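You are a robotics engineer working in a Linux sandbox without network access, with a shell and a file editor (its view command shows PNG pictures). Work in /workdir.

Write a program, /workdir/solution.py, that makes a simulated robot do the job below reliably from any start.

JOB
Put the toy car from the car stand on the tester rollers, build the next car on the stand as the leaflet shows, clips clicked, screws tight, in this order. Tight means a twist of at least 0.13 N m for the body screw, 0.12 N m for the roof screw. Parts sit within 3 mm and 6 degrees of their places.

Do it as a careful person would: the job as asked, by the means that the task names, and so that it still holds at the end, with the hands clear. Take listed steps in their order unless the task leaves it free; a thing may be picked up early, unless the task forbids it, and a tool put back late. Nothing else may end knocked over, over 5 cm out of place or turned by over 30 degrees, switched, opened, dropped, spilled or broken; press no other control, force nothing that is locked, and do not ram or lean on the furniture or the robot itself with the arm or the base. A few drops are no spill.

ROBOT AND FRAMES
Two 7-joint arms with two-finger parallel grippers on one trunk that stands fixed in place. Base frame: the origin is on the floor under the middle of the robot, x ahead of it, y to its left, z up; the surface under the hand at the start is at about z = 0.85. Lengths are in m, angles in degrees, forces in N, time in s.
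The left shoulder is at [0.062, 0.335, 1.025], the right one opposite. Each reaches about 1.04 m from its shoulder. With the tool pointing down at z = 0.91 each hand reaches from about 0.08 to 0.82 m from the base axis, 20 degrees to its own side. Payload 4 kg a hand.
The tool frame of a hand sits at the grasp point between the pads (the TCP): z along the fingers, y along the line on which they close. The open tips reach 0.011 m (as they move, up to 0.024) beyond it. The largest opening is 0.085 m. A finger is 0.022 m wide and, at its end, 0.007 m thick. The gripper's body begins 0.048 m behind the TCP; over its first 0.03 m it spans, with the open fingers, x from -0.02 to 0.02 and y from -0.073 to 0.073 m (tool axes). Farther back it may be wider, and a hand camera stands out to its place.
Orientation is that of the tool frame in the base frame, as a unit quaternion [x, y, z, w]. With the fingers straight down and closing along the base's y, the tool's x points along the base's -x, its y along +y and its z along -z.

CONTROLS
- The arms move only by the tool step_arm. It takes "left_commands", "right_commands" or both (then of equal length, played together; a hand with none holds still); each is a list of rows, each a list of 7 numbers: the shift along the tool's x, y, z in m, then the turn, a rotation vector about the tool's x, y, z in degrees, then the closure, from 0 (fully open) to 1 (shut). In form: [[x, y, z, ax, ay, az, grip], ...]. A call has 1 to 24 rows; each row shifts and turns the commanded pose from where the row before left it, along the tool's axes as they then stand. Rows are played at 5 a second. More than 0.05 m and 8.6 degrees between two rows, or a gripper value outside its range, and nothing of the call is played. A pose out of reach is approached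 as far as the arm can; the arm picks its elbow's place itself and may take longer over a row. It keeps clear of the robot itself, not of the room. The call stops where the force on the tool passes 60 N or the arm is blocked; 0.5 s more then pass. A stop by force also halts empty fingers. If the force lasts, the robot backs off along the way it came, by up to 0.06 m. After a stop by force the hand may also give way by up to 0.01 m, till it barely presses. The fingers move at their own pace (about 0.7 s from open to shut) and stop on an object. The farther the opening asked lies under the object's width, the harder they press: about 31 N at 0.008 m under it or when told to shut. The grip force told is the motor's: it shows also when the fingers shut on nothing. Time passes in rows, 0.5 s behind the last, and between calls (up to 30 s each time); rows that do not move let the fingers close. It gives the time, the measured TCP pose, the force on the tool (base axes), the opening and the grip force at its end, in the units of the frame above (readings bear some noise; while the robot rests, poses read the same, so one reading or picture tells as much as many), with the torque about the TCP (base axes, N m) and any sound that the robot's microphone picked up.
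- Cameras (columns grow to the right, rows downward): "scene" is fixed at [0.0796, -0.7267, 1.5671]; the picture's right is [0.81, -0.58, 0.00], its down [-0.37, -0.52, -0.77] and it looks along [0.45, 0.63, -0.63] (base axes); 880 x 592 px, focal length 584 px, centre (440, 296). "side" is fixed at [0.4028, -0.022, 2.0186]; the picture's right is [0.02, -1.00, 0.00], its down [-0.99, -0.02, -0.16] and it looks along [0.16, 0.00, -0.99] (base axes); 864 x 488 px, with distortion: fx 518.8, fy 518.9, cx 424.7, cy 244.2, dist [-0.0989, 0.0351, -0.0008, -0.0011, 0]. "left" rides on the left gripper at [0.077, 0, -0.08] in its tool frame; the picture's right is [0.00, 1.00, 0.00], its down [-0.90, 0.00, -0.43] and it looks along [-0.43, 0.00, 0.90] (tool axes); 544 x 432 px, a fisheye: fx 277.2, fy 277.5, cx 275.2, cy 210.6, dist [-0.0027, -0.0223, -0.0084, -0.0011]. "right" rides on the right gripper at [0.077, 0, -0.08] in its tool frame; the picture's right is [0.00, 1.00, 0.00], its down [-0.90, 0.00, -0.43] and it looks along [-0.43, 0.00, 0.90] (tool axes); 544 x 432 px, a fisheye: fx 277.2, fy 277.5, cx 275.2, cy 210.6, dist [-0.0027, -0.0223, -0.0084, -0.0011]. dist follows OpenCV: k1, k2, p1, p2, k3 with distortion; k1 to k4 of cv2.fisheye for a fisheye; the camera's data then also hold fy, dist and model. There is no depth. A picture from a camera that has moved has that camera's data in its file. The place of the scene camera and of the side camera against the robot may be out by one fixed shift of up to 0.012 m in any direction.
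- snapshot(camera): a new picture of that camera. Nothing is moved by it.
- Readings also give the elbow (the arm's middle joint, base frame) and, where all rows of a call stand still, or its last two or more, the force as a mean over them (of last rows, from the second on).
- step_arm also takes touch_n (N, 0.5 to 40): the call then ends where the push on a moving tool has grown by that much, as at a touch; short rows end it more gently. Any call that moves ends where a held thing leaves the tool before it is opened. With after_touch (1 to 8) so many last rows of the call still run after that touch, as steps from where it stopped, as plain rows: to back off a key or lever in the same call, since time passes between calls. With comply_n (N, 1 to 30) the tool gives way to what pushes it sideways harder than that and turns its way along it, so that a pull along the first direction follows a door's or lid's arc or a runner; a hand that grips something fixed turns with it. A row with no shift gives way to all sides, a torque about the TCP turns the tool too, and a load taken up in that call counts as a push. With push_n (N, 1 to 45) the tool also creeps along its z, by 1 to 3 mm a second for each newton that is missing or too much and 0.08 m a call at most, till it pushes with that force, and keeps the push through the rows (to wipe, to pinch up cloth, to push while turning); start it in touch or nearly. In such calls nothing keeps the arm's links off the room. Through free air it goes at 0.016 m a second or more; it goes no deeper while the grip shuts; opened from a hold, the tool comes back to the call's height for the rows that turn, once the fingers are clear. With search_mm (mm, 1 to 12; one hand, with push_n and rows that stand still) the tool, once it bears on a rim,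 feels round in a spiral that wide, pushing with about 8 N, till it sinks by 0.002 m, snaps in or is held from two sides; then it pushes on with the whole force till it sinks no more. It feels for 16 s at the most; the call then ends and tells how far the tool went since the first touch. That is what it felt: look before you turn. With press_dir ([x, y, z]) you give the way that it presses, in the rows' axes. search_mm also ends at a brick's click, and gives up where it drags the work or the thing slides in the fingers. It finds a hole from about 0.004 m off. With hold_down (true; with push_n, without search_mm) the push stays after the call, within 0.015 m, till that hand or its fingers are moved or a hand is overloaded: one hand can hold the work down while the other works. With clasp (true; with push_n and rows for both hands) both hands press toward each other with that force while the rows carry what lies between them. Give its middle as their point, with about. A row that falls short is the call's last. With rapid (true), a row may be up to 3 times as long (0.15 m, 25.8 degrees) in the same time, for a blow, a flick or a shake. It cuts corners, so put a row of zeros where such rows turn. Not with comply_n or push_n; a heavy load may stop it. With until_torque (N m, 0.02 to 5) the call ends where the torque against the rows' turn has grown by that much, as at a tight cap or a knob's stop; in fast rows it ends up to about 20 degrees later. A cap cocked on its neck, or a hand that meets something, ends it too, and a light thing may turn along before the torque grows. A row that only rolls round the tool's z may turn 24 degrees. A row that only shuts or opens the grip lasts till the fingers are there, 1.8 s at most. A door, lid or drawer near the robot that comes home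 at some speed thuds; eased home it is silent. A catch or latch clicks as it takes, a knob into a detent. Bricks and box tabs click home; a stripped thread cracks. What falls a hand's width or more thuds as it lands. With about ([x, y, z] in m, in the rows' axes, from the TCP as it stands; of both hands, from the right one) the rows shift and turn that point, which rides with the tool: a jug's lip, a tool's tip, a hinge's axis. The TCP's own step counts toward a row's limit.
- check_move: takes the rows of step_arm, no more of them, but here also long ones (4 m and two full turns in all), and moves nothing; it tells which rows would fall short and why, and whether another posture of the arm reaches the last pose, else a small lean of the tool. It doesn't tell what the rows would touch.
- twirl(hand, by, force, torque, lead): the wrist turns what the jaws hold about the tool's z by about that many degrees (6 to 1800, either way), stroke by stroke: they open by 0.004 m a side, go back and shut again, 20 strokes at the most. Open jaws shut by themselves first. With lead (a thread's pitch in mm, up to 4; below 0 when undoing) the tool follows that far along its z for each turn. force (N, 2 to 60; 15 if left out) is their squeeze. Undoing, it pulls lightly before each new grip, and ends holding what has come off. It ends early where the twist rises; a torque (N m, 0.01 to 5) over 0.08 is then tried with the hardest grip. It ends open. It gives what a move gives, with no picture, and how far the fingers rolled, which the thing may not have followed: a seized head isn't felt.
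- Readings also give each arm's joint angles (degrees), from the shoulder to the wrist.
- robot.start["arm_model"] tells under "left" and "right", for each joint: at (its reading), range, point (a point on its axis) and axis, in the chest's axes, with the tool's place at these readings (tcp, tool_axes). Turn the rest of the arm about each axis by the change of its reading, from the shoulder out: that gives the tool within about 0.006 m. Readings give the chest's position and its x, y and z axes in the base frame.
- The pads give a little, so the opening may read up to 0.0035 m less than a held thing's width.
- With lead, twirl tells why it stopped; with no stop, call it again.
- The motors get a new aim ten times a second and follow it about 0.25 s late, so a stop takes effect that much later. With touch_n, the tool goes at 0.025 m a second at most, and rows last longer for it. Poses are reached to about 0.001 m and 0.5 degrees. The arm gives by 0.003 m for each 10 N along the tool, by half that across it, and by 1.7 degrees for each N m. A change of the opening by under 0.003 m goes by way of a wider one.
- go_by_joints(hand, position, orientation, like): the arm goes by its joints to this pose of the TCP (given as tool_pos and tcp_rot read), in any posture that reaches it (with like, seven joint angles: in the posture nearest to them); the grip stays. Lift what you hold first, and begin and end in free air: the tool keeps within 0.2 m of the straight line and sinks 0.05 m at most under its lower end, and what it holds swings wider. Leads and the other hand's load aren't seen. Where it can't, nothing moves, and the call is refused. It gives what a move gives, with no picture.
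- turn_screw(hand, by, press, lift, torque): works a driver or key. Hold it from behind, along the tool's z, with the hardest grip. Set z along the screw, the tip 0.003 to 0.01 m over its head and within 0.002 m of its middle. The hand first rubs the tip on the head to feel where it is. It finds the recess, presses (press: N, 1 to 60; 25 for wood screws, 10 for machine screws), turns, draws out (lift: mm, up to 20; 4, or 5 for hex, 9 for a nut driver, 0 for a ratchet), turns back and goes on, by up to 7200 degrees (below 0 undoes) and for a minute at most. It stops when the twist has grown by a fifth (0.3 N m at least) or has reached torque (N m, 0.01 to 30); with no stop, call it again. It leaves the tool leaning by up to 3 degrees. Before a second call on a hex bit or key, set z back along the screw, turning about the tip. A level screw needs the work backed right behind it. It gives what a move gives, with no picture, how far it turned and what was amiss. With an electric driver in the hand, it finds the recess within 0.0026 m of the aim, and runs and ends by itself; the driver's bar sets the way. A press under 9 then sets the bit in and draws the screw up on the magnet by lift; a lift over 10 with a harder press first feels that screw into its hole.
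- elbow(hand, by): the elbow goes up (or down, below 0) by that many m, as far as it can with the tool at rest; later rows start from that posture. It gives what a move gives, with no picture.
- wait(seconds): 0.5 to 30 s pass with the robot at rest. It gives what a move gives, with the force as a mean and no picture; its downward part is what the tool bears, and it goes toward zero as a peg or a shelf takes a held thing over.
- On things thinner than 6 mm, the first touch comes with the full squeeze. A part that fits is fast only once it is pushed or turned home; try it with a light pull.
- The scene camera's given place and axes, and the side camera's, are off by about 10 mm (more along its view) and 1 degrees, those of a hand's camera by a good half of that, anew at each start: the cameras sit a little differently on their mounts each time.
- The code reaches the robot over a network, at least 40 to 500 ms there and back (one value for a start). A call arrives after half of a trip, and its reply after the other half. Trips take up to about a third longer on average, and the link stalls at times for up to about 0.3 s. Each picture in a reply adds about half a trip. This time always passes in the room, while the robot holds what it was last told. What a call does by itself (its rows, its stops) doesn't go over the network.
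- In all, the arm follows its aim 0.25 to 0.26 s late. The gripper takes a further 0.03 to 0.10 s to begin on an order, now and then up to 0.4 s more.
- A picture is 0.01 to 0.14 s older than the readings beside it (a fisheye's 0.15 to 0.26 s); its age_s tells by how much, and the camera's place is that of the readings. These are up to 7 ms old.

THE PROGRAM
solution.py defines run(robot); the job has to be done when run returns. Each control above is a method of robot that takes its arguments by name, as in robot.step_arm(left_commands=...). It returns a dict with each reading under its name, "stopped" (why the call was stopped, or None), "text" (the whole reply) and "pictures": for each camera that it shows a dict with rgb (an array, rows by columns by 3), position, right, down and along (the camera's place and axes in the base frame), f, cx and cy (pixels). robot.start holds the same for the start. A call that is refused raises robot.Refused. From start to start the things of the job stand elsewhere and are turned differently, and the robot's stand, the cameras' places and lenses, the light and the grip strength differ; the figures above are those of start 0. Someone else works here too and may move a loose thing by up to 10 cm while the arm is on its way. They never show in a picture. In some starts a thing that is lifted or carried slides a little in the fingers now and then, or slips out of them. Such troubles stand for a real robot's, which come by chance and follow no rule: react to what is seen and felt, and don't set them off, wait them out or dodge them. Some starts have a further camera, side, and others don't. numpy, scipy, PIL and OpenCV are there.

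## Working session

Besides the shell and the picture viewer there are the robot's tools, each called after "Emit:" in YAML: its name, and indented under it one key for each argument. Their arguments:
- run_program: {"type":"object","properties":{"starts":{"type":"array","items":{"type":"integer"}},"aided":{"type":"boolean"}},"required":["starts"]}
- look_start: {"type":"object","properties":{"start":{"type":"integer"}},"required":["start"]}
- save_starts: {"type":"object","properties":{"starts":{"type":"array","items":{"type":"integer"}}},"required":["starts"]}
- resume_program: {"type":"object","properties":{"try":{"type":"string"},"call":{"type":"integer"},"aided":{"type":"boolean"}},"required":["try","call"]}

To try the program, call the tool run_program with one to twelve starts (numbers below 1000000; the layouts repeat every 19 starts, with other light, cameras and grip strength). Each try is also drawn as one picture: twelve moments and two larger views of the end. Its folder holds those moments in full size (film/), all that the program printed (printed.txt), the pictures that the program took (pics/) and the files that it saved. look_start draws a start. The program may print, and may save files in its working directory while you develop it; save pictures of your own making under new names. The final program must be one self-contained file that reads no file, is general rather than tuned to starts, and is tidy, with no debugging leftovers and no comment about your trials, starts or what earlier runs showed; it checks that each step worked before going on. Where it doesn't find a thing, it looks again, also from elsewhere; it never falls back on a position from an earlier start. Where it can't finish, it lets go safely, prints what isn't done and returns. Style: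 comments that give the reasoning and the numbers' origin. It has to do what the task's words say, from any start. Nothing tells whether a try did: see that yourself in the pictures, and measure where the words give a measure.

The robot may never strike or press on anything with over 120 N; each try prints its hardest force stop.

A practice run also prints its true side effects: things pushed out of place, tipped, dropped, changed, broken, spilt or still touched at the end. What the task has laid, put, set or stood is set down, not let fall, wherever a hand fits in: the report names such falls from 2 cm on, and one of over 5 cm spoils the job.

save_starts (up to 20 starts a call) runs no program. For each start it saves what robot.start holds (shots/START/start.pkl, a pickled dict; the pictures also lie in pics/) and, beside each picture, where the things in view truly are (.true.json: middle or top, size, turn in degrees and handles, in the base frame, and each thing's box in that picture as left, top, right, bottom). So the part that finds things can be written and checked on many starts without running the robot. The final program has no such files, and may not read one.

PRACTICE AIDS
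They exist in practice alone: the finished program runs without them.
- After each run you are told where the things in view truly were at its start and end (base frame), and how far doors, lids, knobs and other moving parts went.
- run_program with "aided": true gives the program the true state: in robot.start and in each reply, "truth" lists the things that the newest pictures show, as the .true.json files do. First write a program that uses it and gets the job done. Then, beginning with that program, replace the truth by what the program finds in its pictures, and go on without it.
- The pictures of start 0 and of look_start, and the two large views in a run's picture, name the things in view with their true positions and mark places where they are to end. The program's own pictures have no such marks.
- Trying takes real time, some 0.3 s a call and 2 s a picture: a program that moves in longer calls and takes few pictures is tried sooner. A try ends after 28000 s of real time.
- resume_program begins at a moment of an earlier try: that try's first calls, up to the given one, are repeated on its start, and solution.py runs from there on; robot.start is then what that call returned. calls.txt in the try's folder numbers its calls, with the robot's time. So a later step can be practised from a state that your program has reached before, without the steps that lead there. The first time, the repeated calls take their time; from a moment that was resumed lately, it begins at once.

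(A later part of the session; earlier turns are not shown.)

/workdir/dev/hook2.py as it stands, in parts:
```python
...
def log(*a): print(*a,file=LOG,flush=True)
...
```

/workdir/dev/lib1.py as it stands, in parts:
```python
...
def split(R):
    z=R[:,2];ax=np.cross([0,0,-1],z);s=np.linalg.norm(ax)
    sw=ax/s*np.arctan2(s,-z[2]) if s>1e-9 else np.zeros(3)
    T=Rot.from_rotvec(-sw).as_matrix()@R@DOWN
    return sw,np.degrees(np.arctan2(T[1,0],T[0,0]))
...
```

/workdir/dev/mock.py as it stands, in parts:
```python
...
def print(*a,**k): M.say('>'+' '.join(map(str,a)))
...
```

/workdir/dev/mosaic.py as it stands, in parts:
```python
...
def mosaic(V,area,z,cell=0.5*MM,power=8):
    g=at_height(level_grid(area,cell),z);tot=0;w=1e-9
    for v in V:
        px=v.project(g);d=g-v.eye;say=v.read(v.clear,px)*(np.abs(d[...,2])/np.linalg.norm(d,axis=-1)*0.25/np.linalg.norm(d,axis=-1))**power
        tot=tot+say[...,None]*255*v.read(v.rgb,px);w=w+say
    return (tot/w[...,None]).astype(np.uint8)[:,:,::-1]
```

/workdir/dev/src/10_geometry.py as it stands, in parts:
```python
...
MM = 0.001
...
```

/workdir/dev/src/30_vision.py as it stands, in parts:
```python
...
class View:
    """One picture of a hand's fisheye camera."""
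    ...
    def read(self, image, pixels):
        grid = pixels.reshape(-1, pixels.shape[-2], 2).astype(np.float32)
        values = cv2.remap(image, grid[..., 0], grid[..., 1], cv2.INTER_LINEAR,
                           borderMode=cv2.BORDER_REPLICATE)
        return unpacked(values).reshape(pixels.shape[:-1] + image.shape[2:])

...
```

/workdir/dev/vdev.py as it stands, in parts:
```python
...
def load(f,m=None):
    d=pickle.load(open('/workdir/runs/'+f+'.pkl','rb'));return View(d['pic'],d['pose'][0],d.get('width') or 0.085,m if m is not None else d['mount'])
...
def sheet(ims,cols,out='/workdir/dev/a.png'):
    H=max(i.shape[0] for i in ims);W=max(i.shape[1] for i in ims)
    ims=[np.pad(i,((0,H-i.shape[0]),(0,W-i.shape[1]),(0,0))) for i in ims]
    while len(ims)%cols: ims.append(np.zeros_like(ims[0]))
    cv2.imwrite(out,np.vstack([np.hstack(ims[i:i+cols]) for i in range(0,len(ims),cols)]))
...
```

```bash
cd /workdir; for s in 50 56 57; do echo "=== $s"; grep -B4 -A1 "TROUBLE it slipped" runs/020_start$s/log.txt | cut -c1-290; done
```

```text
=== 50
#59 162s r   [647.  155.4 965.7] y-125.3 [ 37.  -25.9] F [-0.8, -0.3, -1.7] Tz 0.02 w 75.0 0.2 J [ 29  42  -8  78 -30  21  46]  
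#60 163s r  {'touch_n': 5} [646.9 156.1 951. ] y-125.2 [ 36.9 -25.8] F [-1.1, 0.4, 0.4] Tz -0.01 w 75.0 0.1 J [ 28  43 -10  78 -30  19  47]  
#61 165s r   [647.2 156.1 952.3] y-125.1 [ 37.1 -26. ] F [0.0, 0.6, 2.4] Tz -0.02 w 56.4 36.1 J [ 28  43 -10  79 -30  18  48]  
#62 168s r   [646.5 156.  992.9] y-125.1 [ 37.2 -26. ] F [-0.4, -0.3, -1.0] Tz -0.04 w 0.2 28.9 J [ 30  40  -7  76 -29  24  44]  <true-est [ -2.8  -1.8 -42.6] y-1 t0> stopped in row 5 (right hand): the held thing left the tool; the commanded pose is now the measured one
  TROUBLE it slipped out of the fingers
#63 169s r   [646.5 156.1 993. ] y-125.3 [ 37.3 -26.2] F [0.2, 0.0, 0.0] Tz -0.01 w 9.8 0.0 J [ 30  40  -7  76 -29  24  44]  
--
#234 576s l  {'touch_n': 5} [ 327.2 -196.7  895. ] y-146.4 [-0.3  0. ] F [0.8, -0.2, 1.2] Tz -0.02 w 15.6 0.1 J [  58   46  -10   67    7   68 -101]  
#235 577s l   [ 327.5 -197.3  895. ] y-146.4 [-0.3  0. ] F [-0.1, -0.2, 1.3] Tz -0.03 w 4.8 33.7 J [  58   46  -10   66    7   68 -101]  
#236 579s l   [ 327.7 -197.1  935.2] y-146.4 [-0.3  0. ] F [-0.1, -0.1, -0.3] Tz 0.01 w 4.8 33.4 J [  58   44  -10   63    7   74 -101]  <true-est [ 0.  -0.5  2. ] y0 t1> 
#237 581s l   [ 398.1 -115.3 1008.1] y-160.4 [-0.2 -0.3] F [3.0, 2.8, -0.6] Tz 0.01 w 0.3 28.7 J [ 47  37 -12  63   7  81 -77]  <true-est [336.8 170.7 -69.2] y-54 t0> heard: thud, thud stopped in row 8 (left hand): the held thing left the tool; the commanded pose is now the measured one
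  TROUBLE it slipped out of the fingers
#238 582s l   [ 394.7 -117.9 1008.2] y-160.7 [-0.3 -0.2] F [-0.3, 0.6, -0.2] Tz 0.01 w 9.9 0.0 J [ 47  37 -12  63   7  81 -77]  
=== 56
#370 888s r   [ 441.9 -309.5  929.2] y-89.8 [45.2 -0.1] F [0.3, 0.1, 0.0] Tz -0.03 w 66.9 0.1 J [-30  32  -3 106 -40  71 141]  
#371 890s r  {'touch_n': 5} [ 441.4 -308.9  915.7] y-89.7 [45.2  0. ] F [0.3, -0.1, -0.6] Tz -0.01 w 66.9 0.2 J [-30  33  -4 107 -40  69 142]  
#372 892s r   [ 441.7 -308.9  915.8] y-89.8 [45.2 -0. ] F [0.4, 0.2, 0.4] Tz 0.01 w 51.7 34.7 J [-30  33  -4 107 -40  69 142]  
#373 894s r   [ 441.5 -308.9  956.3] y-89.8 [45.1 -0.1] F [0.0, 1.3, -0.8] Tz -0.03 w 0.1 23.5 J [-29  29  -2 105 -40  75 138]  <true-est [  2.2  14.5 -40.3] y-2 t0> stopped in row 5 (right hand): the held thing left the tool; the commanded pose is now the measured one
  TROUBLE it slipped out of the fingers
#374 896s r   [ 441.5 -308.9  956.2] y-89.8 [45.1 -0.1] F [-1.2, 1.0, -0.7] Tz 0.02 w 10.0 0.1 J [-29  29  -2 105 -40  75 138]  
=== 57
#102 268s l   [ 505.2 -175.9  918.1] y179.9 [ 0.3 -0.3] F [-0.7, -0.6, 0.0] Tz 0.02 w 31.3 0.1 J [ 54  59  19  34 -16  88 -43]  
#103 270s l  {'touch_n': 5} [ 505.  -175.6  899. ] y179.8 [ 0.5 -0.2] F [0.6, -0.5, -0.2] Tz 0.01 w 31.3 0.0 J [ 54  59  19  37 -16  85 -43]  
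#104 272s l   [ 505.  -175.5  899.8] y179.9 [ 0.3 -0.3] F [0.1, 0.8, 0.6] Tz -0.03 w 22.1 41.1 J [ 54  59  19  37 -16  85 -43]  
#105 274s l   [ 505.8 -175.5  939.6] y179.9 [ 0.3 -0.3] F [0.8, 0.1, 0.6] Tz -0.02 w 0.0 30.0 J [ 53  59  19  30 -15  92 -44]  <true-est [ 10.1  -6.9 -31.9] y0 t6> stopped in row 5 (left hand): the held thing left the tool; the commanded pose is now the measured one
  TROUBLE it slipped out of the fingers
#106 275s l   [ 505.8 -175.5  939.4] y179.9 [ 0.5 -0.3] F [0.1, 0.5, 0.7] Tz -0.01 w 10.2 0.0 J [ 53  59  19  30 -15  92 -44]  
--
#312 787s l  {'touch_n': 5} [ 515.3 -177.1  900.6] y-178.9 [ 0.  -0.9] F [0.0, -0.2, 0.1] Tz -0.01 w 30.9 0.1 J [ 48  60  -1  34   1  85 -50]  
#313 788s l   [ 515.3 -177.1  900.9] y-178.9 [ 0.  -0.9] F [0.7, 0.3, -0.7] Tz 0.05 w 22.0 40.2 J [ 48  60  -1  34   1  85 -50]  
#314 790s l   [ 515.6 -177.2  940.5] y-178.9 [ 0.  -0.9] F [0.1, -0.1, -0.6] Tz 0.04 w 22.0 40.8 J [ 48  60   0  27   1  92 -49]  <true-est [-0.5 -4.4  5.5] y-0 t6> 
#315 793s l   [580.5   5.8 983.6] y166.2 [ 0.5 -0.8] F [2.2, 4.1, 0.0] Tz 0.01 w 0.0 33.1 J [ 31  45  -4  50   4  84 -20]  <true-est [ 35.1 -26.3 -95.8] y-37 t97> stopped in row 9 (left hand): the held thing left the tool; the commanded pose is now the measured one
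  TROUBLE it slipped out of the fingers
#316 794s l   [578.    0.2 983.9] y165.9 [ 0.4 -0.6] F [-0.3, 0.1, 0.0] Tz 0.01 w 9.9 0.0 J [ 31  45  -4  50   3  85 -20]  
```

```bash
cd /workdir; for s in 50 51 52 53 54 55 56 57; do echo "=== $s"; grep  "HOLD\|SLIP\|^==\|UNWIND" runs/020_start$s/log.txt | sed 's/ at #.*//; s/<true-est//; s/  HOLD//' | tr '\n' ' ' | sed 's/==/\n/g' | cut -c1-200; echo; done
```

```text
=== 50

 old car   [ 0.2  0.4 -2.9] y0 t0> 
 chassis   [0.1 0.7 1.8] y0 t1> 
 motor axle   [ 0.3 -3.8  5.8] y1 t0> 
 front axle   [-0.1  0.2  5.5] y-0 t0> 
 horn   [-0.2  0.4  1.8] y1 t0> 
 ballast ring   [ 0.4 -0.1  0.8] y-22 t0>   [0.1 0.7 0.2] y-23 t0> 
 left seat   [-0.4 -0.5  1.6] y0 t0> 
 right seat   UNWIND right [85.3, -16.5, 65.0, 113.2, 46.0, 36.6, -44.2]   UNWIND right [55.6, -13.1, 82.9, 87.5, 12.7, 94.0, 88.6]   UNWIND right [28.4, 0.0, 72.8, 87.4, -0.2, 92.4, 104.2]   UNWIND r
 parking   UNWIND left [58.0, -14.9, 82.3, 87.7, 14.8, 94.0, 85.4] 

=== 51

 old car   UNWIND right [63.9, -24.1, 75.4, 87.2, 23.2, 98.5, 74.0]   [ 0.1  1.1 -2.8] y0 t1> 
 chassis   [0.3 0.7 1. ] y0 t1> 
 motor axle   [-0.7 -3.9  6.4] y1 t0> 
 front axle   [-0.  -0.3  4.4] y0 t0> 
 horn   [ 0.1 -0.3 -0.1] y-1 t0> 
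 ballast ring   [0.4 0.  0. ] y-40 t0>   [-0.4 -0.2 -0.7] y-40 t0> 
 left seat   [ 0.6 -0.3  1.4] y-0 t0> 
 right seat   [1.1 0.7 0.6] y0 t0> 
 dashboard   [-0.3 -0.2 -0.3] y1 t0> 
 body   UNWIND right [57.2, -16.0, 79.5, 87.7, 16.0, 95.2, 83.6]   [-0.1  0.9 -0. ] y0 t0>   [-0.6  0.8 -0.1] y0 t1> 
 front body screw   [ 0.6  0.1 -0.5] y-25 t2> 
 rear body screw   [ 0.4 -0.5  0.5] y-175 t1>   [ 0.5 -0.5  0.1] y-175 t1>   [0.5 0.1 0.2] y-174 t0>   [0.5 0.1 0.4] y-173 t0>   [0.3 0.3 0.2] y-174 t0>   [-0.6 -0.1  1. ] y-174 t0>   [-0.1 -0.1  0.4]
 parking 

=== 52

 old car   UNWIND left [118.2, -26.8, 67.4, 79.1, 26.3, 109.7, 136.3]   UNWIND right [67.2, -29.2, 70.9, 87.5, 28.1, 101.2, 67.3]   [-0.1  0.5 -3.3] y0 t1> 
 chassis   [-0.2  1.   1. ] y0 t0> 
 motor axle   [ 0.1 -3.6  6. ] y0 t0> 
 front axle   [0.1 0.1 4.5] y1 t0> 
 horn   [-0.3 -0.7  0.6] y0 t0> 
 ballast ring   [0.1 0.4 0. ] y-73 t0> 
 left seat   [ 0.6 -0.6  0.2] y-0 t0> 
 right seat   [0.1 0.6 1.2] y-0 t2> 
 dashboard   [-0.2  0.2 -0.4] y-0 t0> 
 body   [ 0.8  0.3 -0.1] y0 t0> 
 front body screw   [0.  0.4 0.5] y56 t0> 
 rear body screw   [ 0.2 -0.5  0.1] y79 t1> 
 roof   [0.2 0.1 0.9] y-0 t3> 
 roof screw   UNWIND left [-120.7, -51.6, -131.7, 61.7, -21.8, 78.1, 97.9]   [-0.2  0.5  0.5] y128 t1> 
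 centring the new car 
 parking 

=== 53

 old car   UNWIND right [74.0, -36.8, 65.2, 87.2, 34.5, 107.0, 57.7]   [ 0.   0.6 -1.8] y0 t0> 
 chassis   [0.2 1.3 0.1] y-0 t0> 
 motor axle   [ 0.1 -4.5  6.4] y1 t0> 
 front axle   [-0.2 -0.2  4.7] y1 t0> 
 horn   [-0.1 -0.  -0.1] y-180 t0> 
 ballast ring   [-0.2 -0.2 -0.3] y105 t0>   [ 0.2 -0.3 -0.1] y106 t0> 
 left seat   [ 0.8 -0.5  0.8] y-0 t0> 
 right seat   [-1.  -0.   1.7] y-0 t0> 
 dashboard   [-0.1 -0.6  0.2] y-0 t0> 
 body   [-0.2  0.6  0.4] y-0 t0> 
 front body screw   [-0.3 -0.5  0.5] y-54 t0> 
 rear body screw   [ 0.9 -0.3 -0.8] y28 t1> 
 roof   [-0.3 -0.3  1. ] y-0 t3> 
 roof screw   UNWIND left [-114.6, -48.0, -139.6, 64.2, -14.8, 77.6, 87.8]   [ 0.3 -0.7  0.8] y-173 t2> 
 centring the new car 
 parking 

=== 54

 old car   [-0.2  0.4 -4.1] y-0 t0> 
 chassis   [-0.4  0.6  1.4] y-0 t0> 
 motor axle   [ 0.1 -3.6  5.6] y1 t0> 
 front axle   [0.1 0.  5.7] y1 t0> 
 horn   [0.  0.2 0.4] y180 t1> 
 ballast ring   [-0.  -0.3  0.6] y-14 t0> 
 left seat   [-0.9  0.1  1.4] y0 t1> 
 right seat   UNWIND right [35.1, -0.7, 78.4, 87.4, 0.6, 92.6, 103.2]   [-0.6  0.   1.6] y-0 t0> 
 dashboard   [-0.1  0.5  0.6] y-0 t0> 
 body   [0.8 0.3 0.7] y0 t0> 
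 front body screw   [0.4 0.2 0.9] y166 t0> 
 rear body screw   [0.1 0.1 0.7] y166 t1> 
 roof   [0.1 0.  1.5] y-0 t2> 
 roof screw   [-0.1 -0.2  0.9] y-9 t1> 
 centring the new car 
 parking 

=== 55

 old car   UNWIND left [61.8, -20.2, 79.1, 87.4, 19.8, 96.5, 78.7]   UNWIND right [74.3, -37.3, 64.9, 87.2, 34.8, 107.1, 57.2]   [ 0.4 -0.9 -1.8] y-1 t0> 
 chassis   [0.4 0.7 0.6] y0 t1> 
 motor axle   [-0.1 -4.3  6.1] y1 t0> 
 front axle   [-0.   0.1  4.4] y1 t1> 
 horn   [ 0.3 -0.2 -0.7] y180 t0> 
 ballast ring   [ 0.1  0.3 -0.6] y-171 t0> 
 left seat   [0.5 0.4 0.9] y0 t0> 
 right seat   [ 0.7 -0.   1.2] y-0 t0> 
 dashboard   [0.3 0.4 0.1] y0 t0> 
 body   [-0.1  1.1 -0.7] y-1 t0> 
 front body screw   [ 0.3 -0.   0.1] y152 t0> 
 rear body screw   [0.1 0.4 0.8] y149 t1> 
 roof   [-0.2  0.9  1. ] y0 t1> 
 roof screw   UNWIND left [-104.8, -45.4, -149.2, 66.0, -8.5, 79.3, 67.8]   [-0.1 -0.5  0.9] y-118 t0> 
 centring the new car 
 parking   UNWIND right [32.0, 0.9, 77.8, 87.7, -1.4, 92.3, 105.9] 

=== 56

 old car   [-0.2  1.5 -3.8] y-0 t0> 
 chassis   [-0.3 -0.   0.8] y-0 t0> 
 motor axle   [ 0.6 -3.4  6.3] y0 t0> 
 front axle   [-0.5 -0.1 -0.1] y-0 t0>   SLIP [ 0. -0. -4.] y0.0 
 horn   [0.2 0.3 0.8] y-180 t0> 
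 ballast ring   [-0.2 -0.4  0. ] y21 t0>   [ 0.4  0.1 -0.4] y21 t0>   [-0.1  0.7 -0.3] y21 t0>   [0.5 0.2 0.2] y21 t0>   [ 0.3 -0.   0.2] y24 t0> 
 left seat   [-0.6 -0.3 -0.6] y0 t0> 
 right seat   [0.5 0.3 0.8] y0 t0> 
 dashboard   [0.2 0.2 0.2] y0 t0> 
 body   UNWIND left [-145.9, -50.4, -114.6, 63.5, -51.4, 99.5, 144.5]   [ 0.4  0.2 -0.3] y-0 t1> 
 front body screw   [ 0.6 -0.   0.8] y67 t1> 
 rear body screw   [-0.2 -0.2  0.1] y73 t0>   SLIP [-0.   0.  -1.5] y-0.0 
 roof   [0.  1.2 1.3] y0 t1> 
 roof screw   UNWIND left [-100.3, -59.7, -150.7, 34.5, -12.5, 96.9, 57.9]   [-0.4 -0.4  0.2] y60 t0> 
 centring the new car 
 parking 

=== 57

 old car   [ 0.6  0.3 -2.6] y-0 t0> 
 chassis   [-0.3  0.9  0.6] y0 t0> 
 motor axle   [-0.1 -3.8  7.5] y0 t6>   [-0.7 -3.6  7.6] y0 t6>   [-0.  -4.7  7.6] y0 t5>   [-0.2 -3.7  7.9] y-0 t5>   [-1.5 -4.5  5.8] y-0 t5>   SLIP [-0.  -0.  -1.5] y0.0   [-1.4 -4.5  7.2] y-0 t5> 
 parking   UNWIND right [74.3, -37.3, 65.1, 87.3, 34.9, 106.8, 57.1] 
```

```bash
cd /workdir; awk '/== front body screw/,/TROUBLE it did not/' runs/020_start51/log.txt | grep -v "^#" | cut -c1-150; for s in 52 53 54 55 56; do echo "== $s"; awk '/== front body screw/,/END/' runs/020_start$s/log.txt | grep "TRACK\|PRESS\|CAR" | cut -c1-110; done
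```

```text
== front body screw at #391 931s real 1500
  FIND front body screw 0.71 [383.  -34.1 853.7] y2.5
  STUDY front body screw 0.71 [383.  -34.1 853.7] y2.5 from [0.1 0.2 0.7] y4.0 n2 <true-est [0.  0.1 0.2] y20 t0>
  PLAN left g0 c4.1 final
  FIT confirm front body screw q0.72 moved [-0.3  0.2 -0. ] r[ 0.  -0.   0.5] <true-est [ 0.4 -0.2  0.3] y-25 t0>
  COL confirm 0.89
  FIT confirm front body screw q0.74 moved [-0.1 -0.   0. ] r[-0.   0.   0.2] <true-est [0.2 0.1 0.2] y-25 t0>
  HOLD <true-est [ 0.6  0.1 -0.5] y-25 t2>
  TRACK q0.65 moved [-0.1 -0.6] -0.3 <true-est [-0.5  0.9  0.2] y1 t0>
  PRESS front body screw True [-0.  -0.6  0.8] 
  FIT check_place front body screw q0.87 moved [-0.1  0.9 -0. ] r[-0.   0.   0.1] <true-est [-0.1 -0.5  0.1] y-23 t0>
  COL check_place 0.89
  TRACK q0.68 moved [-0.4 -0.7] 0.9 <true-est [-0.9  1.   0.2] y-0 t0>
  TRACK q0.46 moved [-1.2  3.2] -0.5 <true-est [ 1.4 -0.2  0.2] y-4 t0>
== rear body screw at #444 1132s real 1775
  FIND front body screw 0.73 [532.  107.7 853.7] y1.2
  STUDY rear body screw 0.73 [532.  107.7 853.7] y1.2 from [-0.  -0.1  0.8] y2.4 n2 <true-est [0.  0.3 0.2] y-114 t0>
  PLAN left g0 c2.3 final
  FIT confirm front body screw q0.67 moved [ 0.1 -0.4 -0. ] r[ 0.   0.  -0.1] <true-est [0.2 0.6 0.2] y-174 t0>
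  COL confirm 0.90
  FIT confirm front body screw q0.72 moved [ 0.1 -0.  -0.1] r[ 0. -0.  0.] <true-est [0.2 0.2 0.2] y-174 t0>
  HOLD <true-est [ 0.4 -0.5  0.5] y-175 t1>
  TRACK q0.48 moved [0.1 0.3] 0.9 <true-est [ 1.2 -0.6  0.2] y-5 t0>
  PRESS rear body screw False [ 0.8 -0.6 12.4] 
  HOLD <true-est [ 0.5 -0.5  0.1] y-175 t1>
  TRACK q0.47 moved [-0.4  0.4] -0.5 <true-est [ 1.7 -1.   0.2] y-4 t0>
  PRESS rear body screw False [-1.2 -0.7 12.6] 
  PRESS rear body screw False [ 0.4  1.5 12.3] 
  PRESS rear body screw False [ 0.3 -1.1 12.3] 
  PRESS rear body screw False [ 0.7  0.2 12.2] 
  PRESS rear body screw False [-0.3  0.3 12.4] 
  HOLD <true-est [0.5 0.1 0.2] y-174 t0>
  TRACK q0.48 moved [0.8 0. ] 0.2 <true-est [ 1.6 -0.4  0.2] y-4 t0>
  PRESS rear body screw False [ 1.3  1.2 12.5] 
  PRESS rear body screw False [-1.1 -2.3 12.4] 
  PRESS rear body screw False [ 1.6 -1.1 12.5] 
  PRESS rear body screw False [-0.4  2.2 12.3] 
  HOLD <true-est [0.5 0.1 0.4] y-173 t0>
  TRACK q0.47 moved [-0.4 -0.2] -0.1 <true-est [ 2.  -0.2  0.2] y-4 t0>
  PRESS rear body screw False [ 0.3  3.1 12.4] 
  PRESS rear body screw False [-0.2 -2.8 12.6] 
  PRESS rear body screw False [ 2.4  0.7 12.4] 
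  PRESS rear body screw False [-3.1 -0.5 12.1] 
  TROUBLE it did not go in
== 52
  TRACK q0.69 moved [ 0.5 -0.1] -0.1 <true-est [-0.6  0.6  0.1] y0 t0>
  PRESS front body screw True [ 0.  -0.7  0.2] 
  TRACK q0.72 moved [ 0.3 -0.9] -0.5 <true-est [-0.3  0.7  0.1] y-0 t0>
  TRACK q0.63 moved [-0.7  3. ] 0.4 <true-est [-0.5  0.7  0.2] y1 t0>
  TRACK q0.57 moved [ 0.6 -0. ] 0.7 <true-est [-1.1  0.8  0.2] y-0 t0>
  PRESS rear body screw True [-0.2 -0.2  0.6] 
  TRACK q0.59 moved [1.1 0. ] 0.7 <true-est [-0.8  0.5  0.2] y-2 t0>
  TRACK q0.73 moved [-0.7  1. ] -1.7 <true-est [0.2 0.9 0.2] y-1 t0>
  TRACK q0.82 moved [-1.1 -0.6] -0.7 <true-est [1.3 1.5 0.2] y-1 t0>
  PRESS roof True [-1.8 -0.4 -0. ] heard: snap
  TRACK q0.56 moved [ 0.4 -0.4] 1.7 <true-est [0.1 1.3 0.2] y-1 t0>
  TRACK q0.65 moved [-0.3  0. ] -0.5 <true-est [0.4 1.3 0.2] y-1 t0>
  PRESS roof screw True [0.2 0.1 0.9] 
  TRACK q0.74 moved [-0.2 -0.4] 0.2 <true-est [-0.2  1.1  0.2] y-1 t0>
  TRACK q0.69 moved [ 0.4 -2.1] -2.8 <true-est [-0.3  1.   0.2] y-0 t0>
  CAR [ 0.5 -1.3  0. ] y-2.8
  CAR True [ 0.5 -1.3  0. ] y-2.8 stand [637.  291.4 887.3] y-35.2
== 53
  TRACK q0.86 moved [-0.2 -0.2] -0.3 <true-est [0.1 0.3 0.2] y0 t0>
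  PRESS front body screw True [ 0.5 -0.1  0.2] 
  TRACK q0.66 moved [-0.2  0.3] 0.4 <true-est [-0.3  0.8  0.2] y-0 t0>
  TRACK q0.63 moved [-0.9 -0.5] -0.0 <true-est [0.6 1.3 0.1] y1 t0>
  TRACK q0.57 moved [ 1.4 -0.4] 1.4 <true-est [-0.8  1.7  0.2] y-1 t0>
  PRESS rear body screw True [ 0.1 -0.1  0.7] 
  TRACK q0.59 moved [ 0.4 -0.3] -0.1 <true-est [-1.4  0.7  0.2] y-1 t0>
  TRACK q0.76 moved [0.4 0.2] -0.3 <true-est [0.4 0.7 0.2] y1 t0>
  TRACK q0.65 moved [-0.1  0.1] -0.1 <true-est [0.5 0.6 0.2] y1 t0>
  PRESS roof True [-1.3 -0.3 -0. ] heard: snap
  TRACK q0.61 moved [-0.6 -0.5] 0.7 <true-est [-0.3  1.5  0.2] y0 t0>
  TRACK q0.68 moved [-0.1 -0.1] 0.0 <true-est [-0.2  1.5  0.2] y0 t0>
  PRESS roof screw True [ 0.1 -0.1  1. ] 
  TRACK q0.70 moved [-0.1 -0.4] 0.3 <true-est [0.5 1.1 0.2] y-0 t0>
  TRACK q0.69 moved [ 1.2 -1.1] -3.6 <true-est [-0.3  1.3  0.2] y0 t0>
  CAR [ 1.4 -1.5  0. ] y-1.5
  TRACK q0.72 moved [0.6 0.1] -0.1 <true-est [-0.   0.6  0.2] y-0 t0>
  CAR True [0.6 0.1 0. ] y-0.1 stand [587.2 191.8 887.3] y-34.8
== 54
  TRACK q0.88 moved [-0.2 -0.1] -0.4 <true-est [-0.1  0.5  0.2] y-0 t0>
  PRESS front body screw True [ 0.5 -0.2  0. ] 
  TRACK q0.75 moved [ 0.  -0.1] 0.3 <true-est [-0.1  0.6  0.2] y-0 t0>
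  TRACK q0.69 moved [ 0.9 -2.5] -2.5 <true-est [0.1 1.5 0.2] y0 t0>
  TRACK q0.56 moved [1.1 0.4] 0.9 <true-est [-1.   1.1  0.2] y-1 t0>
  PRESS rear body screw True [ 0.1 -0.4  0.7] 
  TRACK q0.59 moved [ 0.2 -0.2] 0.1 <true-est [-0.6  0.4  0.2] y-1 t0>
  TRACK q0.70 moved [0.8 1.7] 0.5 <true-est [1.  0.5 0.2] y-0 t0>
  TRACK q0.81 moved [-0.5 -0.2] -0.4 <true-est [1.5 0.7 0.2] y0 t0>
  PRESS roof True [ 1.4 -0.1 -0.2] heard: snap
  TRACK q0.62 moved [ 0.1 -0.4] 1.2 <true-est [0.  1.3 0.2] y-0 t0>
  TRACK q0.67 moved [-0.5 -0.1] -0.5 <true-est [0.5 1.4 0.2] y0 t0>
  PRESS roof screw True [ 0.9 -0.9  0.9] 
  TRACK q0.72 moved [ 0.4 -1.3] -0.1 <true-est [-0.1  1.3  0.2] y0 t0>
  TRACK q0.68 moved [-0.4 -1.5] -1.8 <true-est [0.6 0.6 0.2] y0 t0>
  CAR [ 0.2 -1.5 -0. ] y-2.2
  TRACK q0.69 moved [ 0.3 -0.3] -0.3 <true-est [0.7 0.7 0.2] y0 t0>
  CAR True [ 0.3 -0.3 -0. ] y-0.3 stand [586.9 191.3 887.3] y-35.1
== 55
  TRACK q0.57 moved [ 0.3 -0.3] -0.1 <true-est [-0.4  0.8  0.2] y1 t0>
  PRESS front body screw True [ 0.8 -0.7  0.2] 
  TRACK q0.67 moved [ 0.4 -0.1] 0.7 <true-est [0.  1.5 0.2] y-0 t0>
  TRACK q0.65 moved [-1.1  2.7] -2.0 <true-est [-0.1  0.4  0.2] y-0 t0>
  TRACK q0.56 moved [0.9 0.6] 0.7 <true-est [-1.  -0.2  0.2] y-1 t0>
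  PRESS rear body screw True [ 1.1 -0.1  0.3] 
  TRACK q0.60 moved [-0.1  0.4] -1.0 <true-est [ 1.4 -0.1  0.2] y1 t0>
  TRACK q0.75 moved [ 0.7 -0.9] -1.2 <true-est [-0.1  0.1  0.2] y-1 t0>
  TRACK q0.73 moved [ 0.1 -0.5] -0.0 <true-est [-0.2  0.7  0.2] y-1 t0>
  PRESS roof True [-0.4 -0.2  0. ] heard: snap
  TRACK q0.65 moved [-0.2 -0.3] 0.3 <true-est [-0.   1.   0.2] y0 t0>
  TRACK q0.60 moved [-0.1  0.1] 0.1 <true-est [0.1 0.9 0.2] y-0 t0>
  PRESS roof screw True [-0.1 -0.7  0.7] 
  TRACK q0.67 moved [-0.3 -0.7] 0.0 <true-est [-0.4  1.   0.2] y-0 t0>
  TRACK q0.70 moved [1.6 0.1] 1.6 <true-est [-0.6  0.7  0.2] y0 t0>
  CAR [ 1.6 -1.3 -0. ] y-1.5
  TRACK q0.67 moved [0.3 0. ] 0.0 <true-est [-0.4  1.   0.3] y-0 t0>
  CAR True [ 0.3  0.  -0. ] y0.0 stand [587.5 242.  887.3] y-34.8
== 56
  TRACK q0.68 moved [ 0.1 -0.2] 0.0 <true-est [-0.3  1.3  0.1] y-0 t0>
  PRESS front body screw True [ 0.2 -0.4  0.1] 
  TRACK q0.70 moved [0.2 0.1] -0.1 <true-est [0.1 0.4 0.2] y-0 t0>
  TRACK q0.61 moved [-0.1  0.9] -1.5 <true-est [0.4 0.9 0.2] y0 t0>
  TRACK q0.61 moved [-0.2 -0.1] 0.4 <true-est [0.6 0.9 0.2] y0 t0>
  PRESS rear body screw True [-0.4  0.5 -1.1] 
  TRACK q0.61 moved [1.2 0.5] 1.2 <true-est [-0.6  0.4  0.2] y-0 t0>
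  TRACK q0.75 moved [-0.3 -1.5] -1.1 <true-est [0.2 1.1 0.2] y-0 t0>
  TRACK q0.71 moved [ 0.1 -0.2] 0.2 <true-est [0.2 1.3 0.2] y-0 t0>
  PRESS roof True [0.6 0.1 4.8] heard: snap
  TRACK q0.63 moved [0.7 0.4] 0.1 <true-est [-0.5  0.9  0.2] y-0 t0>
  TRACK q0.65 moved [-0.7  0.2] -0.3 <true-est [0.2 0.6 0.2] y-0 t0>
  PRESS roof screw True [ 0.2 -0.3  1. ] 
  TRACK q0.68 moved [ 0.1 -0.6] -0.1 <true-est [0.2 1.2 0.2] y-0 t0>
  TRACK q0.66 moved [-0.6  1. ] -2.7 <true-est [0.1 1.1 0.2] y-0 t0>
  CAR [0.6 1.7 0. ] y-3.6
  TRACK q0.66 moved [0.2 0.9] -0.2 <true-est [0.4 0.5 0.2] y0 t0>
  CAR True [0.2 0.9 0. ] y-0.2 stand [586.8 191.2 887.3] y-35.1
```

View /workdir/runs/020_start57/film.png

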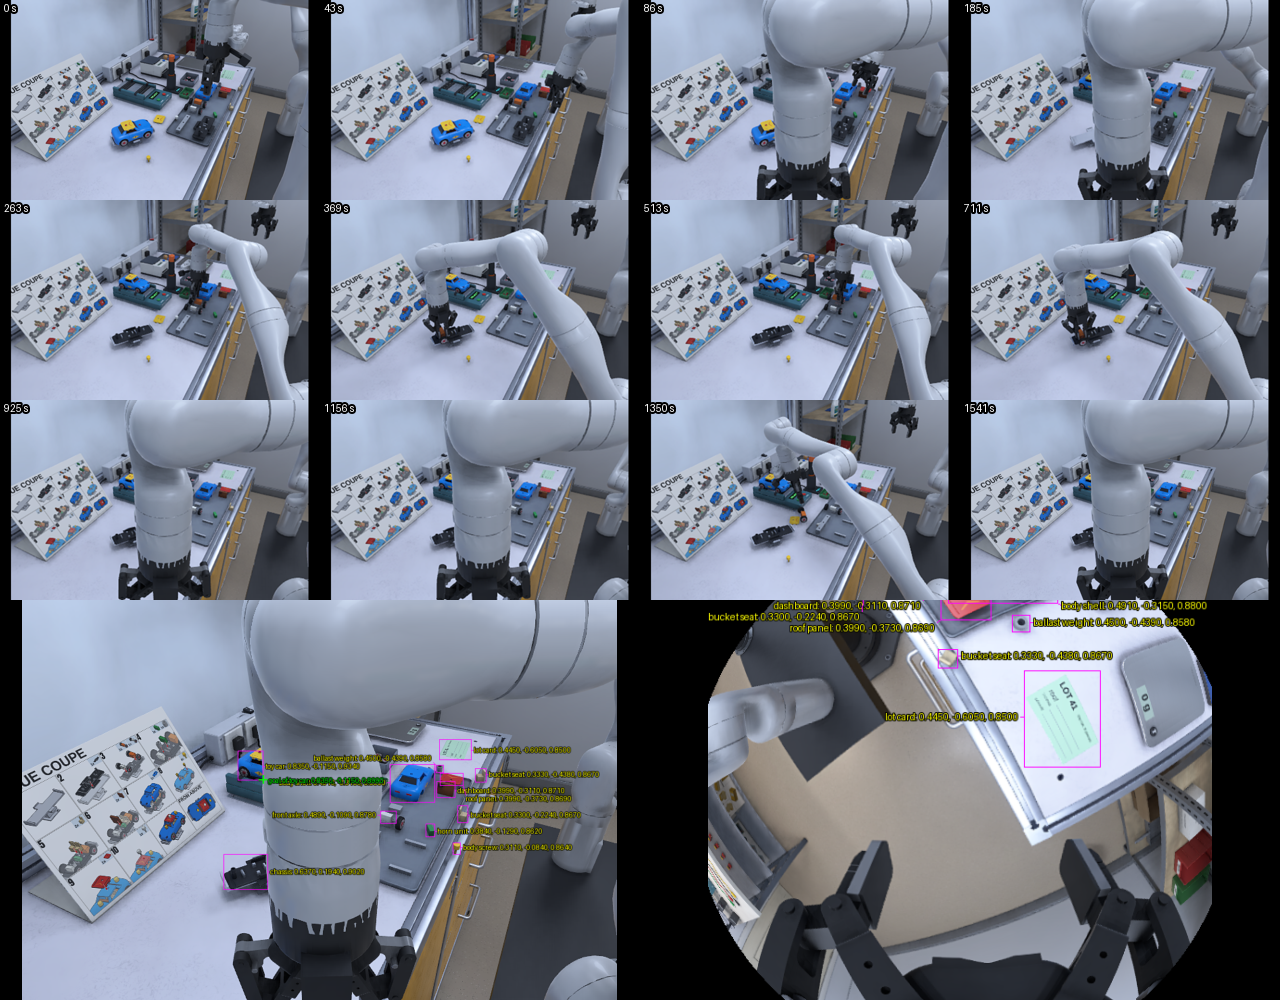

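```bash
cd /workdir; cat dev/mosaic.py; sed -n 9,22p dev/vdev.py; ls runs/020_start57 | head -8; ls runs/020_start57/*.pkl | wc -l; du -sh runs; df -h /workdir | tail -1
```

```text
exec(open('/workdir/dev/vdev.py').read())
def mosaic(V,area,z,cell=0.5*MM,power=8):
    g=at_height(level_grid(area,cell),z);tot=0;w=1e-9
    for v in V:
        px=v.project(g);d=g-v.eye;say=v.read(v.clear,px)*(np.abs(d[...,2])/np.linalg.norm(d,axis=-1)*0.25/np.linalg.norm(d,axis=-1))**power
        tot=tot+say[...,None]*255*v.read(v.rgb,px);w=w+say
    return (tot/w[...,None]).astype(np.uint8)[:,:,::-1]
def load(f,m=None):
    d=pickle.load(open('/workdir/runs/'+f+'.pkl','rb'));return View(d['pic'],d['pose'][0],d.get('width') or 0.085,m if m is not None else d['mount'])
def draw(v,items,sc=5,pad=15,gam=0.7,size=None,others=()):
    px=np.vstack([v.project(apply(p,s.corners)) for s,p in items])
    lo=np.maximum(px.min(0)-pad,0).astype(int);hi=np.minimum(px.max(0)+pad,v.size).astype(int)
    if (hi-lo<4).any(): return np.zeros((10,10,3),np.uint8)
    if size: sc=size/max(hi-lo)
    im=(255*(v.rgb[lo[1]:hi[1],lo[0]:hi[0],::-1]/255.)**gam).astype(np.uint8)
    im=cv2.resize(im,None,fx=sc,fy=sc,interpolation=cv2.INTER_CUBIC)
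    for s,p in items:
        for q in v.edges(s,p,[*others,*[i for i in items if i[0] is not s]])[1]:
            cv2.circle(im,tuple(np.round(((q-lo+.5)*sc-.5)*8).astype(int)),8,(255,0,255),-1,cv2.LINE_AA,3)
    return im
def sheet(ims,cols,out='/workdir/dev/a.png'):
calls.txt
film
film.png
log.txt
pics
printed.txt
solution.py
v0003.pkl
177
2.6G	runs
/dev/vda        252G  4.1G   78G   5% /
```

View /workdir/start0/pics/000_side.png

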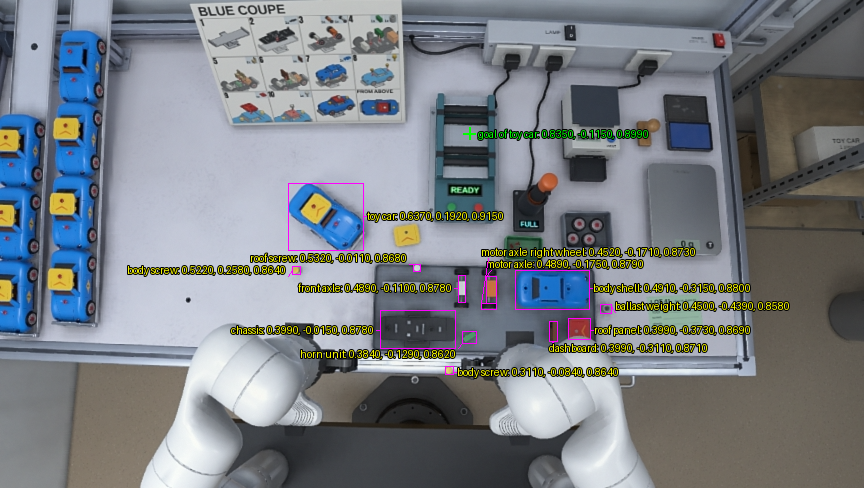

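```bash
cd /workdir; python3 - <<'EOF'
import re
for s in range(50,58):
    prev=None;t0=None;name=''
    for l in open(f'runs/020_start{s}/log.txt'):
        if l.startswith('=='): name=l.split(' at')[0][3:]
        m=re.match(r'#(\d+) (\d+)s',l)
        if not m: continue
        v=re.search(r'<true-est \[(.*?)\] y(\S+) t(\S+)>',l)
        if not v: prev=None;t0=int(m[2]);continue
        z=[float(x) for x in v[1].split()]
        if prev is not None and abs(z[2]-prev[2])>2.5: print(s,name,m[1],'t+',int(m[2])-t0,prev,z,'t',v[3],l[len(m[0]):60])
        prev=z
EOF
awk '/== roof at/,/== roof screw/' runs/020_start56/log.txt | grep "true-est" | grep "^#" | cut -c1-230; awk '/== front axle at/,/== horn/' runs/020_start56/log.txt | grep "true-est" | grep "^#" | cut -c1-230
```

```text
50 right seat 237 t+ 4 [0.0, -0.5, 2.0] [336.8, 170.7, -69.2] t 0  l   [ 398.1 -115.3 1008.1] y-160.4 [-0.2 -0.3] F [
51 dashboard 354 t+ 17 [0.4, -0.4, 0.2] [-0.2, -0.1, -4.3] t 1  l   [628.9 279.1 943.7] y-125.3 [-0.1 -0.1] F [-0.
56 front axle 125 t+ 7 [-0.4, 0.4, 5.2] [0.3, 0.6, 0.3] t 0  l   [559.5 152.3 945.6] y-124.6 [-0.2  0. ] F [-0.
56 front axle 128 t+ 11 [-0.5, -0.1, -0.1] [0.1, -0.7, 4.4] t 0  l   [559.6 150.4 938.5] y-124.6 [-0.3 -0. ] F [0.1
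56 roof 522 t+ 18 [0.3, 0.8, 1.0] [-0.2, 0.3, -4.7] t 2  r   [594.  197.8 961.3] y-125.9 [ 36.3 -26.3] F [
57 motor axle 315 t+ 5 [-0.5, -4.4, 5.5] [35.1, -26.3, -95.8] t 97  l   [580.5   5.8 983.6] y166.2 [ 0.5 -0.8] F [2.2,
#516 1394s r   [ 349.2 -381.5  919.9] y-89.8 [44.8  0.2] F [1.0, 1.0, -0.5] Tz 0.01 w 56.9 35.0 J [-37  30   9 114 -35  76 156]  <true-est [-0.2  1.   0.7] y-0 t1> 
#517 1400s r   [593.5 198.3 970.3] y-126.0 [ 36.2 -26.2] F [0.5, 0.3, 0.1] Tz 0.02 w 56.9 34.7 J [ 45  39   8  81 -43  20  49]  <true-est [-0.1  1.   1.4] y-0 t1> 
#518 1401s r   [594.3 198.2 970.4] y-126.0 [ 36.1 -26.2] F [-0.3, 0.5, -0.4] Tz 0.0 w 56.9 34.7 J [ 45  39   8  81 -43  20  49]  <true-est [0.  1.2 1.3] y0 t1> 
#520 1404s r   [594.2 198.6 959.1] y-126.0 [ 36.3 -26.4] F [0.3, 0.0, 0.0] Tz 0.0 w 56.9 35.0 J [ 44  40   6  82 -44  18  50]  <true-est [0.3 0.9 0.5] y-0 t1> 
#521 1407s r   [593.3 199.5 961.6] y-125.6 [ 36.9 -26.2] F [-0.2, 0.0, -0.6] Tz 0.02 w 56.9 34.2 J [ 43  40   4  82 -44  18  51]  <true-est [0.3 0.8 1. ] y-0 t1> 
#522 1410s r   [594.  197.8 961.3] y-125.9 [ 36.3 -26.3] F [-1.1, -0.6, 0.4] Tz 0.0 w 56.5 33.5 J [ 44  40   6  82 -44  19  50]  <true-est [-0.2  0.3 -4.7] y-0 t2> 
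#523 1413s r  {'touch_n': 8} [594.2 198.5 956.2] y-126.0 [ 36.8 -26.5] F [0.2, -0.1, 0.8] Tz -0.03 w 56.5 33.2 J [ 43  40   3  83 -44  17  52]  <true-est [ 0.3  0.8 -4.7] y-0 t0> heard: snap TOUCH
#124 311s l   [ 438.3 -110.4  938.7] y88.7 [ 0.3 -0.3] F [0.1, -0.3, -0.5] Tz 0.0 w 30.2 34.7 J [51 42  4 65 -2 73 43]  <true-est [-0.4  0.4  5.2] y1 t0> 
#125 316s l   [559.5 152.3 945.6] y-124.6 [-0.2  0. ] F [-0.2, 0.0, -0.2] Tz -0.02 w 30.2 35.1 J [ 41  38  39  78 -24  72 -56]  <true-est [0.3 0.6 0.3] y-0 t0> 
#126 317s l   [559.5 152.2 946. ] y-124.6 [-0.3 -0. ] F [0.2, -0.1, -1.1] Tz -0.01 w 30.2 34.7 J [ 41  38  39  78 -24  72 -56]  <true-est [-0.5 -0.1 -0.1] y-0 t0> 
#128 320s l   [559.6 150.4 938.5] y-124.6 [-0.3 -0. ] F [0.1, -0.5, -0.1] Tz -0.03 w 30.2 35.0 J [ 41  38  38  79 -24  71 -56]  <true-est [ 0.1 -0.7  4.4] y-0 t0> 
#129 323s l   [558.9 151.6 940. ] y-124.8 [0.3 0.2] F [0.1, -0.1, -0.1] Tz -0.02 w 30.2 35.1 J [ 41  38  39  79 -24  72 -56]  <true-est [-0.  -0.2  3.9] y-0 t1> 
#130 326s l   [559.4 151.1 939.4] y-124.8 [0.  0.2] F [0.3, -0.7, -0.7] Tz 0.0 w 30.2 34.7 J [ 41  38  38  79 -24  71 -56]  <true-est [0.2 0.4 4.5] y-0 t0> 
#131 329s l  {'touch_n': 8} [559.2 151.2 928.3] y-124.8 [-0.2  0. ] F [0.8, 0.9, 0.3] Tz 0.0 w 30.2 34.4 J [ 41  39  38  80 -24  70 -56]  <true-est [0.1 0.3 4.6] y-0 t0> heard: snap TOUCH
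```

```bash
cd /workdir; awk '/== ballast ring at/,/== left seat/' runs/020_start56/log.txt | grep -v "^#" | cut -c1-130 | head -40;  awk '/== horn at/,/== ballast/' runs/020_start51/log.txt | grep "PLAN\|STUDY\|touch_n\|TROUBLE" | cut -c1-170 | head -24; grep "FIND tray" runs/020_start51/log.txt; grep -A8 "== old car" runs/020_start52/log.txt | head -0; grep -B4 "no longer" runs/020_start52/log.txt | cut -c1-160
```

```text
== ballast ring at #157 387s real 751
  FIND ballast ring 0.60 [ 284.3 -142.7  849.8] y1.8
  STUDY ballast ring 0.60 [ 284.3 -142.7  849.8] y-1.7 from [ 0.1  0.2 -0. ] y2.5 n2 <true-est [-0.3 -0.3  0.2] y110 t0>
  PLAN left g0 c9.1 final
  FIT confirm ballast ring q0.63 moved [-0.2  0.4  0. ] r[ 0.  -0.  -0.2] <true-est [-0.1 -0.1  0.2] y20 t0>
  COL confirm 0.78
  FIT confirm ballast ring q0.70 moved [-0.1  0.1  0.2] r[0.  0.  0.3] <true-est [-0.2  0.2  0. ] y19 t0>
  HOLD <true-est [-0.2 -0.4  0. ] y21 t0>
  TRACK q0.58 moved [-0.2 -0.1] -0.1 <true-est [-0.1  0.7  0.6] y0 t0>
  PRESS ballast ring False [-0.7  0.2 23.3] 
  HOLD <true-est [ 0.4  0.1 -0.4] y21 t0>
  TRACK q0.59 moved [0.1 0.2] -0.1 <true-est [-0.2  0.6  0.6] y1 t0>
  PRESS ballast ring False [ 0.3  0.9 23.5] 
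  PRESS ballast ring False [ 0.2  0.9 23.2] 
  PRESS ballast ring False [ 0.2 -0.9 23.3] 
  PRESS ballast ring False [ 2.2  0.4 23.4] 
  PRESS ballast ring False [-1.   0.3 23.2] 
  HOLD <true-est [-0.1  0.7 -0.3] y21 t0>
  TRACK q0.58 moved [0.3 0.1] 0.1 <true-est [-0.5  0.5  0.6] y1 t0>
  PRESS ballast ring False [ 2.4  2.2 23.2] 
  PRESS ballast ring False [-0.3 -1.1 23.2] 
  PRESS ballast ring False [ 2.  -1.5 23.2] 
  PRESS ballast ring False [-1.5  1.7 23.3] 
  HOLD <true-est [0.5 0.2 0.2] y21 t0>
  TRACK q0.56 moved [ 0.1 -0.3] -0.1 <true-est [0.2 1.4 0.6] y1 t0>
  PRESS ballast ring False [-0.2  3.1 23.3] 
  PRESS ballast ring False [-0.7 -3.2 23.4] 
  PRESS ballast ring False [ 2.1 -0.1 23.3] 
  PRESS ballast ring False [-2.9 -1.1 23.3] 
  TROUBLE it did not go in
  FIND ballast ring 0.62 [ 284.9 -144.2  849.8] y3.6
  STUDY ballast ring 0.62 [ 284.9 -144.2  849.8] y3.6 from [ 0.4  0.4 -0.1] y-85.1 n2 <true-est [0.1 0.2 0.2] y106 t0>
  PLAN left g0 c10.9 final
  FIT confirm ballast ring q0.71 moved [-0.4  0.3  0. ] r[ 0.  -0.  -0.2] <true-est [ 0.6 -0.5  0.1] y17 t0>
  COL confirm 0.85
  FIT confirm ballast ring q0.70 moved [-0.2  0.1  0.1] r[0.  0.  0.1] <true-est [ 0.4 -0.2  0.1] y16 t0>
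  HOLD <true-est [ 0.3 -0.   0.2] y24 t0>
  TRACK q0.58 moved [-0.3  0.4] 0.3 <true-est [0.5 1.  0.6] y0 t0>
  PRESS ballast ring True [ 0.4  0.  -0.4] 
  FIT check_place ballast ring q0.84 moved [0.1 0.4 0. ] r[ 0.  -0.   0.5] <true-est [-0.1  0.1 -0.6] y23 t0>
  STUDY horn 0.58 [336.7 -69.8 849.9] y85.6 from [0.2 0.2 0.3] y0.2 n2 <true-est [-0.2 -0.3  0.1] y-1 t0>
  PLAN left g0 c13.3 final
#154 376s l  {'touch_n': 5} [337.8 -69.7 884.3] y175.1 [0.  0.1] F [-0.2, 1.2, 0.9] Tz 0.02 w 39.9 0.1 J [ 59  33   6  92  -4  55 -47]  TOUCH
  TROUBLE a finger came down on something
  STUDY horn 0.61 [336.9 -69.6 849.9] y85.4 from [ 0.2 -0.3 -0. ] y-0.3 n2 <true-est [-0.4 -0.1  0.1] y-0 t0>
  PLAN left g0 c37.6 final
#168 408s l  {'touch_n': 5} [337.  -70.2 884.3] y175.1 [ 0.1 -0.1] F [-0.1, 0.6, 2.0] Tz 0.04 w 39.8 0.2 J [ 58  33   4  92  -3  55 -48]  TOUCH
  TROUBLE a finger came down on something
  STUDY horn 0.57 [336.7 -69.7 849.8] y85.0 from [-0.1  0.2 -0. ] y-0.4 n2 <true-est [-0.2 -0.3  0.2] y0 t0>
  PLAN left g0 c61.6 final
#182 440s l  {'touch_n': 5} [336.8 -69.  884.1] y174.0 [ 0.2 -0.4] F [-0.1, 1.3, 1.3] Tz 0.01 w 39.9 0.2 J [ 56  33   1  93   0  54 -49]  TOUCH
  TROUBLE a finger came down on something
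  STUDY horn 0.61 [336.7 -69.7 849.8] y84.9 from [ 0.   0.  -0.1] y-0.0 n2 <true-est [-0.3 -0.3  0.2] y0 t0>
  PLAN left g0 c85.6 final
#196 471s l  {'touch_n': 5} [336.5 -70.5 884.4] y174.2 [-0.  -0.2] F [-0.7, -0.5, 1.4] Tz 0.02 w 40.1 0.1 J [ 54  33  -2  92   1  54 -51]  TOUCH
  TROUBLE a finger came down on something
  STUDY horn 0.59 [336.7 -69.5 850. ] y85.3 from [ 0.2 -0.   0.3] y0.4 n2 <true-est [-0.4 -0.3 -0. ] y-0 t0>
  PLAN right g0 c103.7 RELAY [436.3  81.3 850. ] y135.0
#210 512s r  {'touch_n': 5} [336.  -68.7 884.2] y174.8 [ 0.1 -0. ] F [-0.1, -0.4, -0.1] Tz 0.0 w 40.4 0.1 J [ 39  22  -6 113   3  45 -51]  TOUCH
  TROUBLE a finger came down on something
  STUDY horn 0.62 [337.  -69.7 849.8] y85.6 from [-0.2 -0.3 -0.3] y0.3 n2 <true-est [-0.3 -0.   0.2] y-1 t0>
  PLAN left g4 c120.1 RELAY [426.3 -18.7 850. ] y135.0
#225 556s l  {'touch_n': 5} [337.  -68.6 886.2] y85.4 [ 0.2 -0. ] F [-0.5, -0.2, 0.7] Tz 0.05 w 21.9 0.1 J [ 40  36 -24  92  16  56  26]  TOUCH
#230 565s l  {'touch_n': 3} [425.9 -18.7 891.2] y134.7 [ 0.2 -0.2] F [-0.3, -0.1, 0.9] Tz -0.02 w 12.0 32.3 J [ 36  36 -12  87   8  58  -5]  <true-est [-0.6  0.3  0.1] y0
  FIND tray [446.2 -65.2 850.2] y-0.2
#60 177s r   [649.6 304.2 979.7] y-125.5 [ 36.6 -26. ] F [0.7, 0.8, -0.3] Tz 0.0 w 75.0 0.1 J [ 41  55 -10  48   0  33  11]  
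#61 snap
  FIT confirm old car q0.57 moved [-0.1 -0.3  0.1] r[0.  0.  0.3] <true-est [-0.2  0.7 -3. ] y-0 t0>
  COL confirm 0.39
  TROUBLE it is no longer where it was seen
```

```bash
cd /workdir; cat > dev/t13.py <<'EOF'
exec(open('/workdir/dev/mosaic.py').read())
ims=[]
for s in (50,53,55):
    fs=sorted(glob.glob(f'runs/020_start{s}/v*.pkl'));D=[pickle.load(open(f,'rb')) for f in fs[:40]]
    M={d['side']:d['mount'] for d in D[22:]};M.update({d['side']:d['mount'] for d in map(lambda f:pickle.load(open(f,'rb')),fs[40:60])})
    V=[View(d['pic'],d['pose'][0],d['width'],M[d['side']]) for d in D[:22]];T=D[-1]['tray'];x,y=T[:2,3]
    im=mosaic(V,(x-.2,x+.36,y-.45,y+.6),.862,cell=1*MM).copy()
    for k in range(-2,4): cv2.line(im,(200+100*k,0),(200+100*k,1050),(0,0,255),1)
    for k in range(-4,7): cv2.line(im,(0,450+100*k),(560,450+100*k),(0,0,255),1)
    ims.append(im[::-1])
sheet(ims,3)
EOF
python3 dev/t13.py
```

```text
(no output)
```

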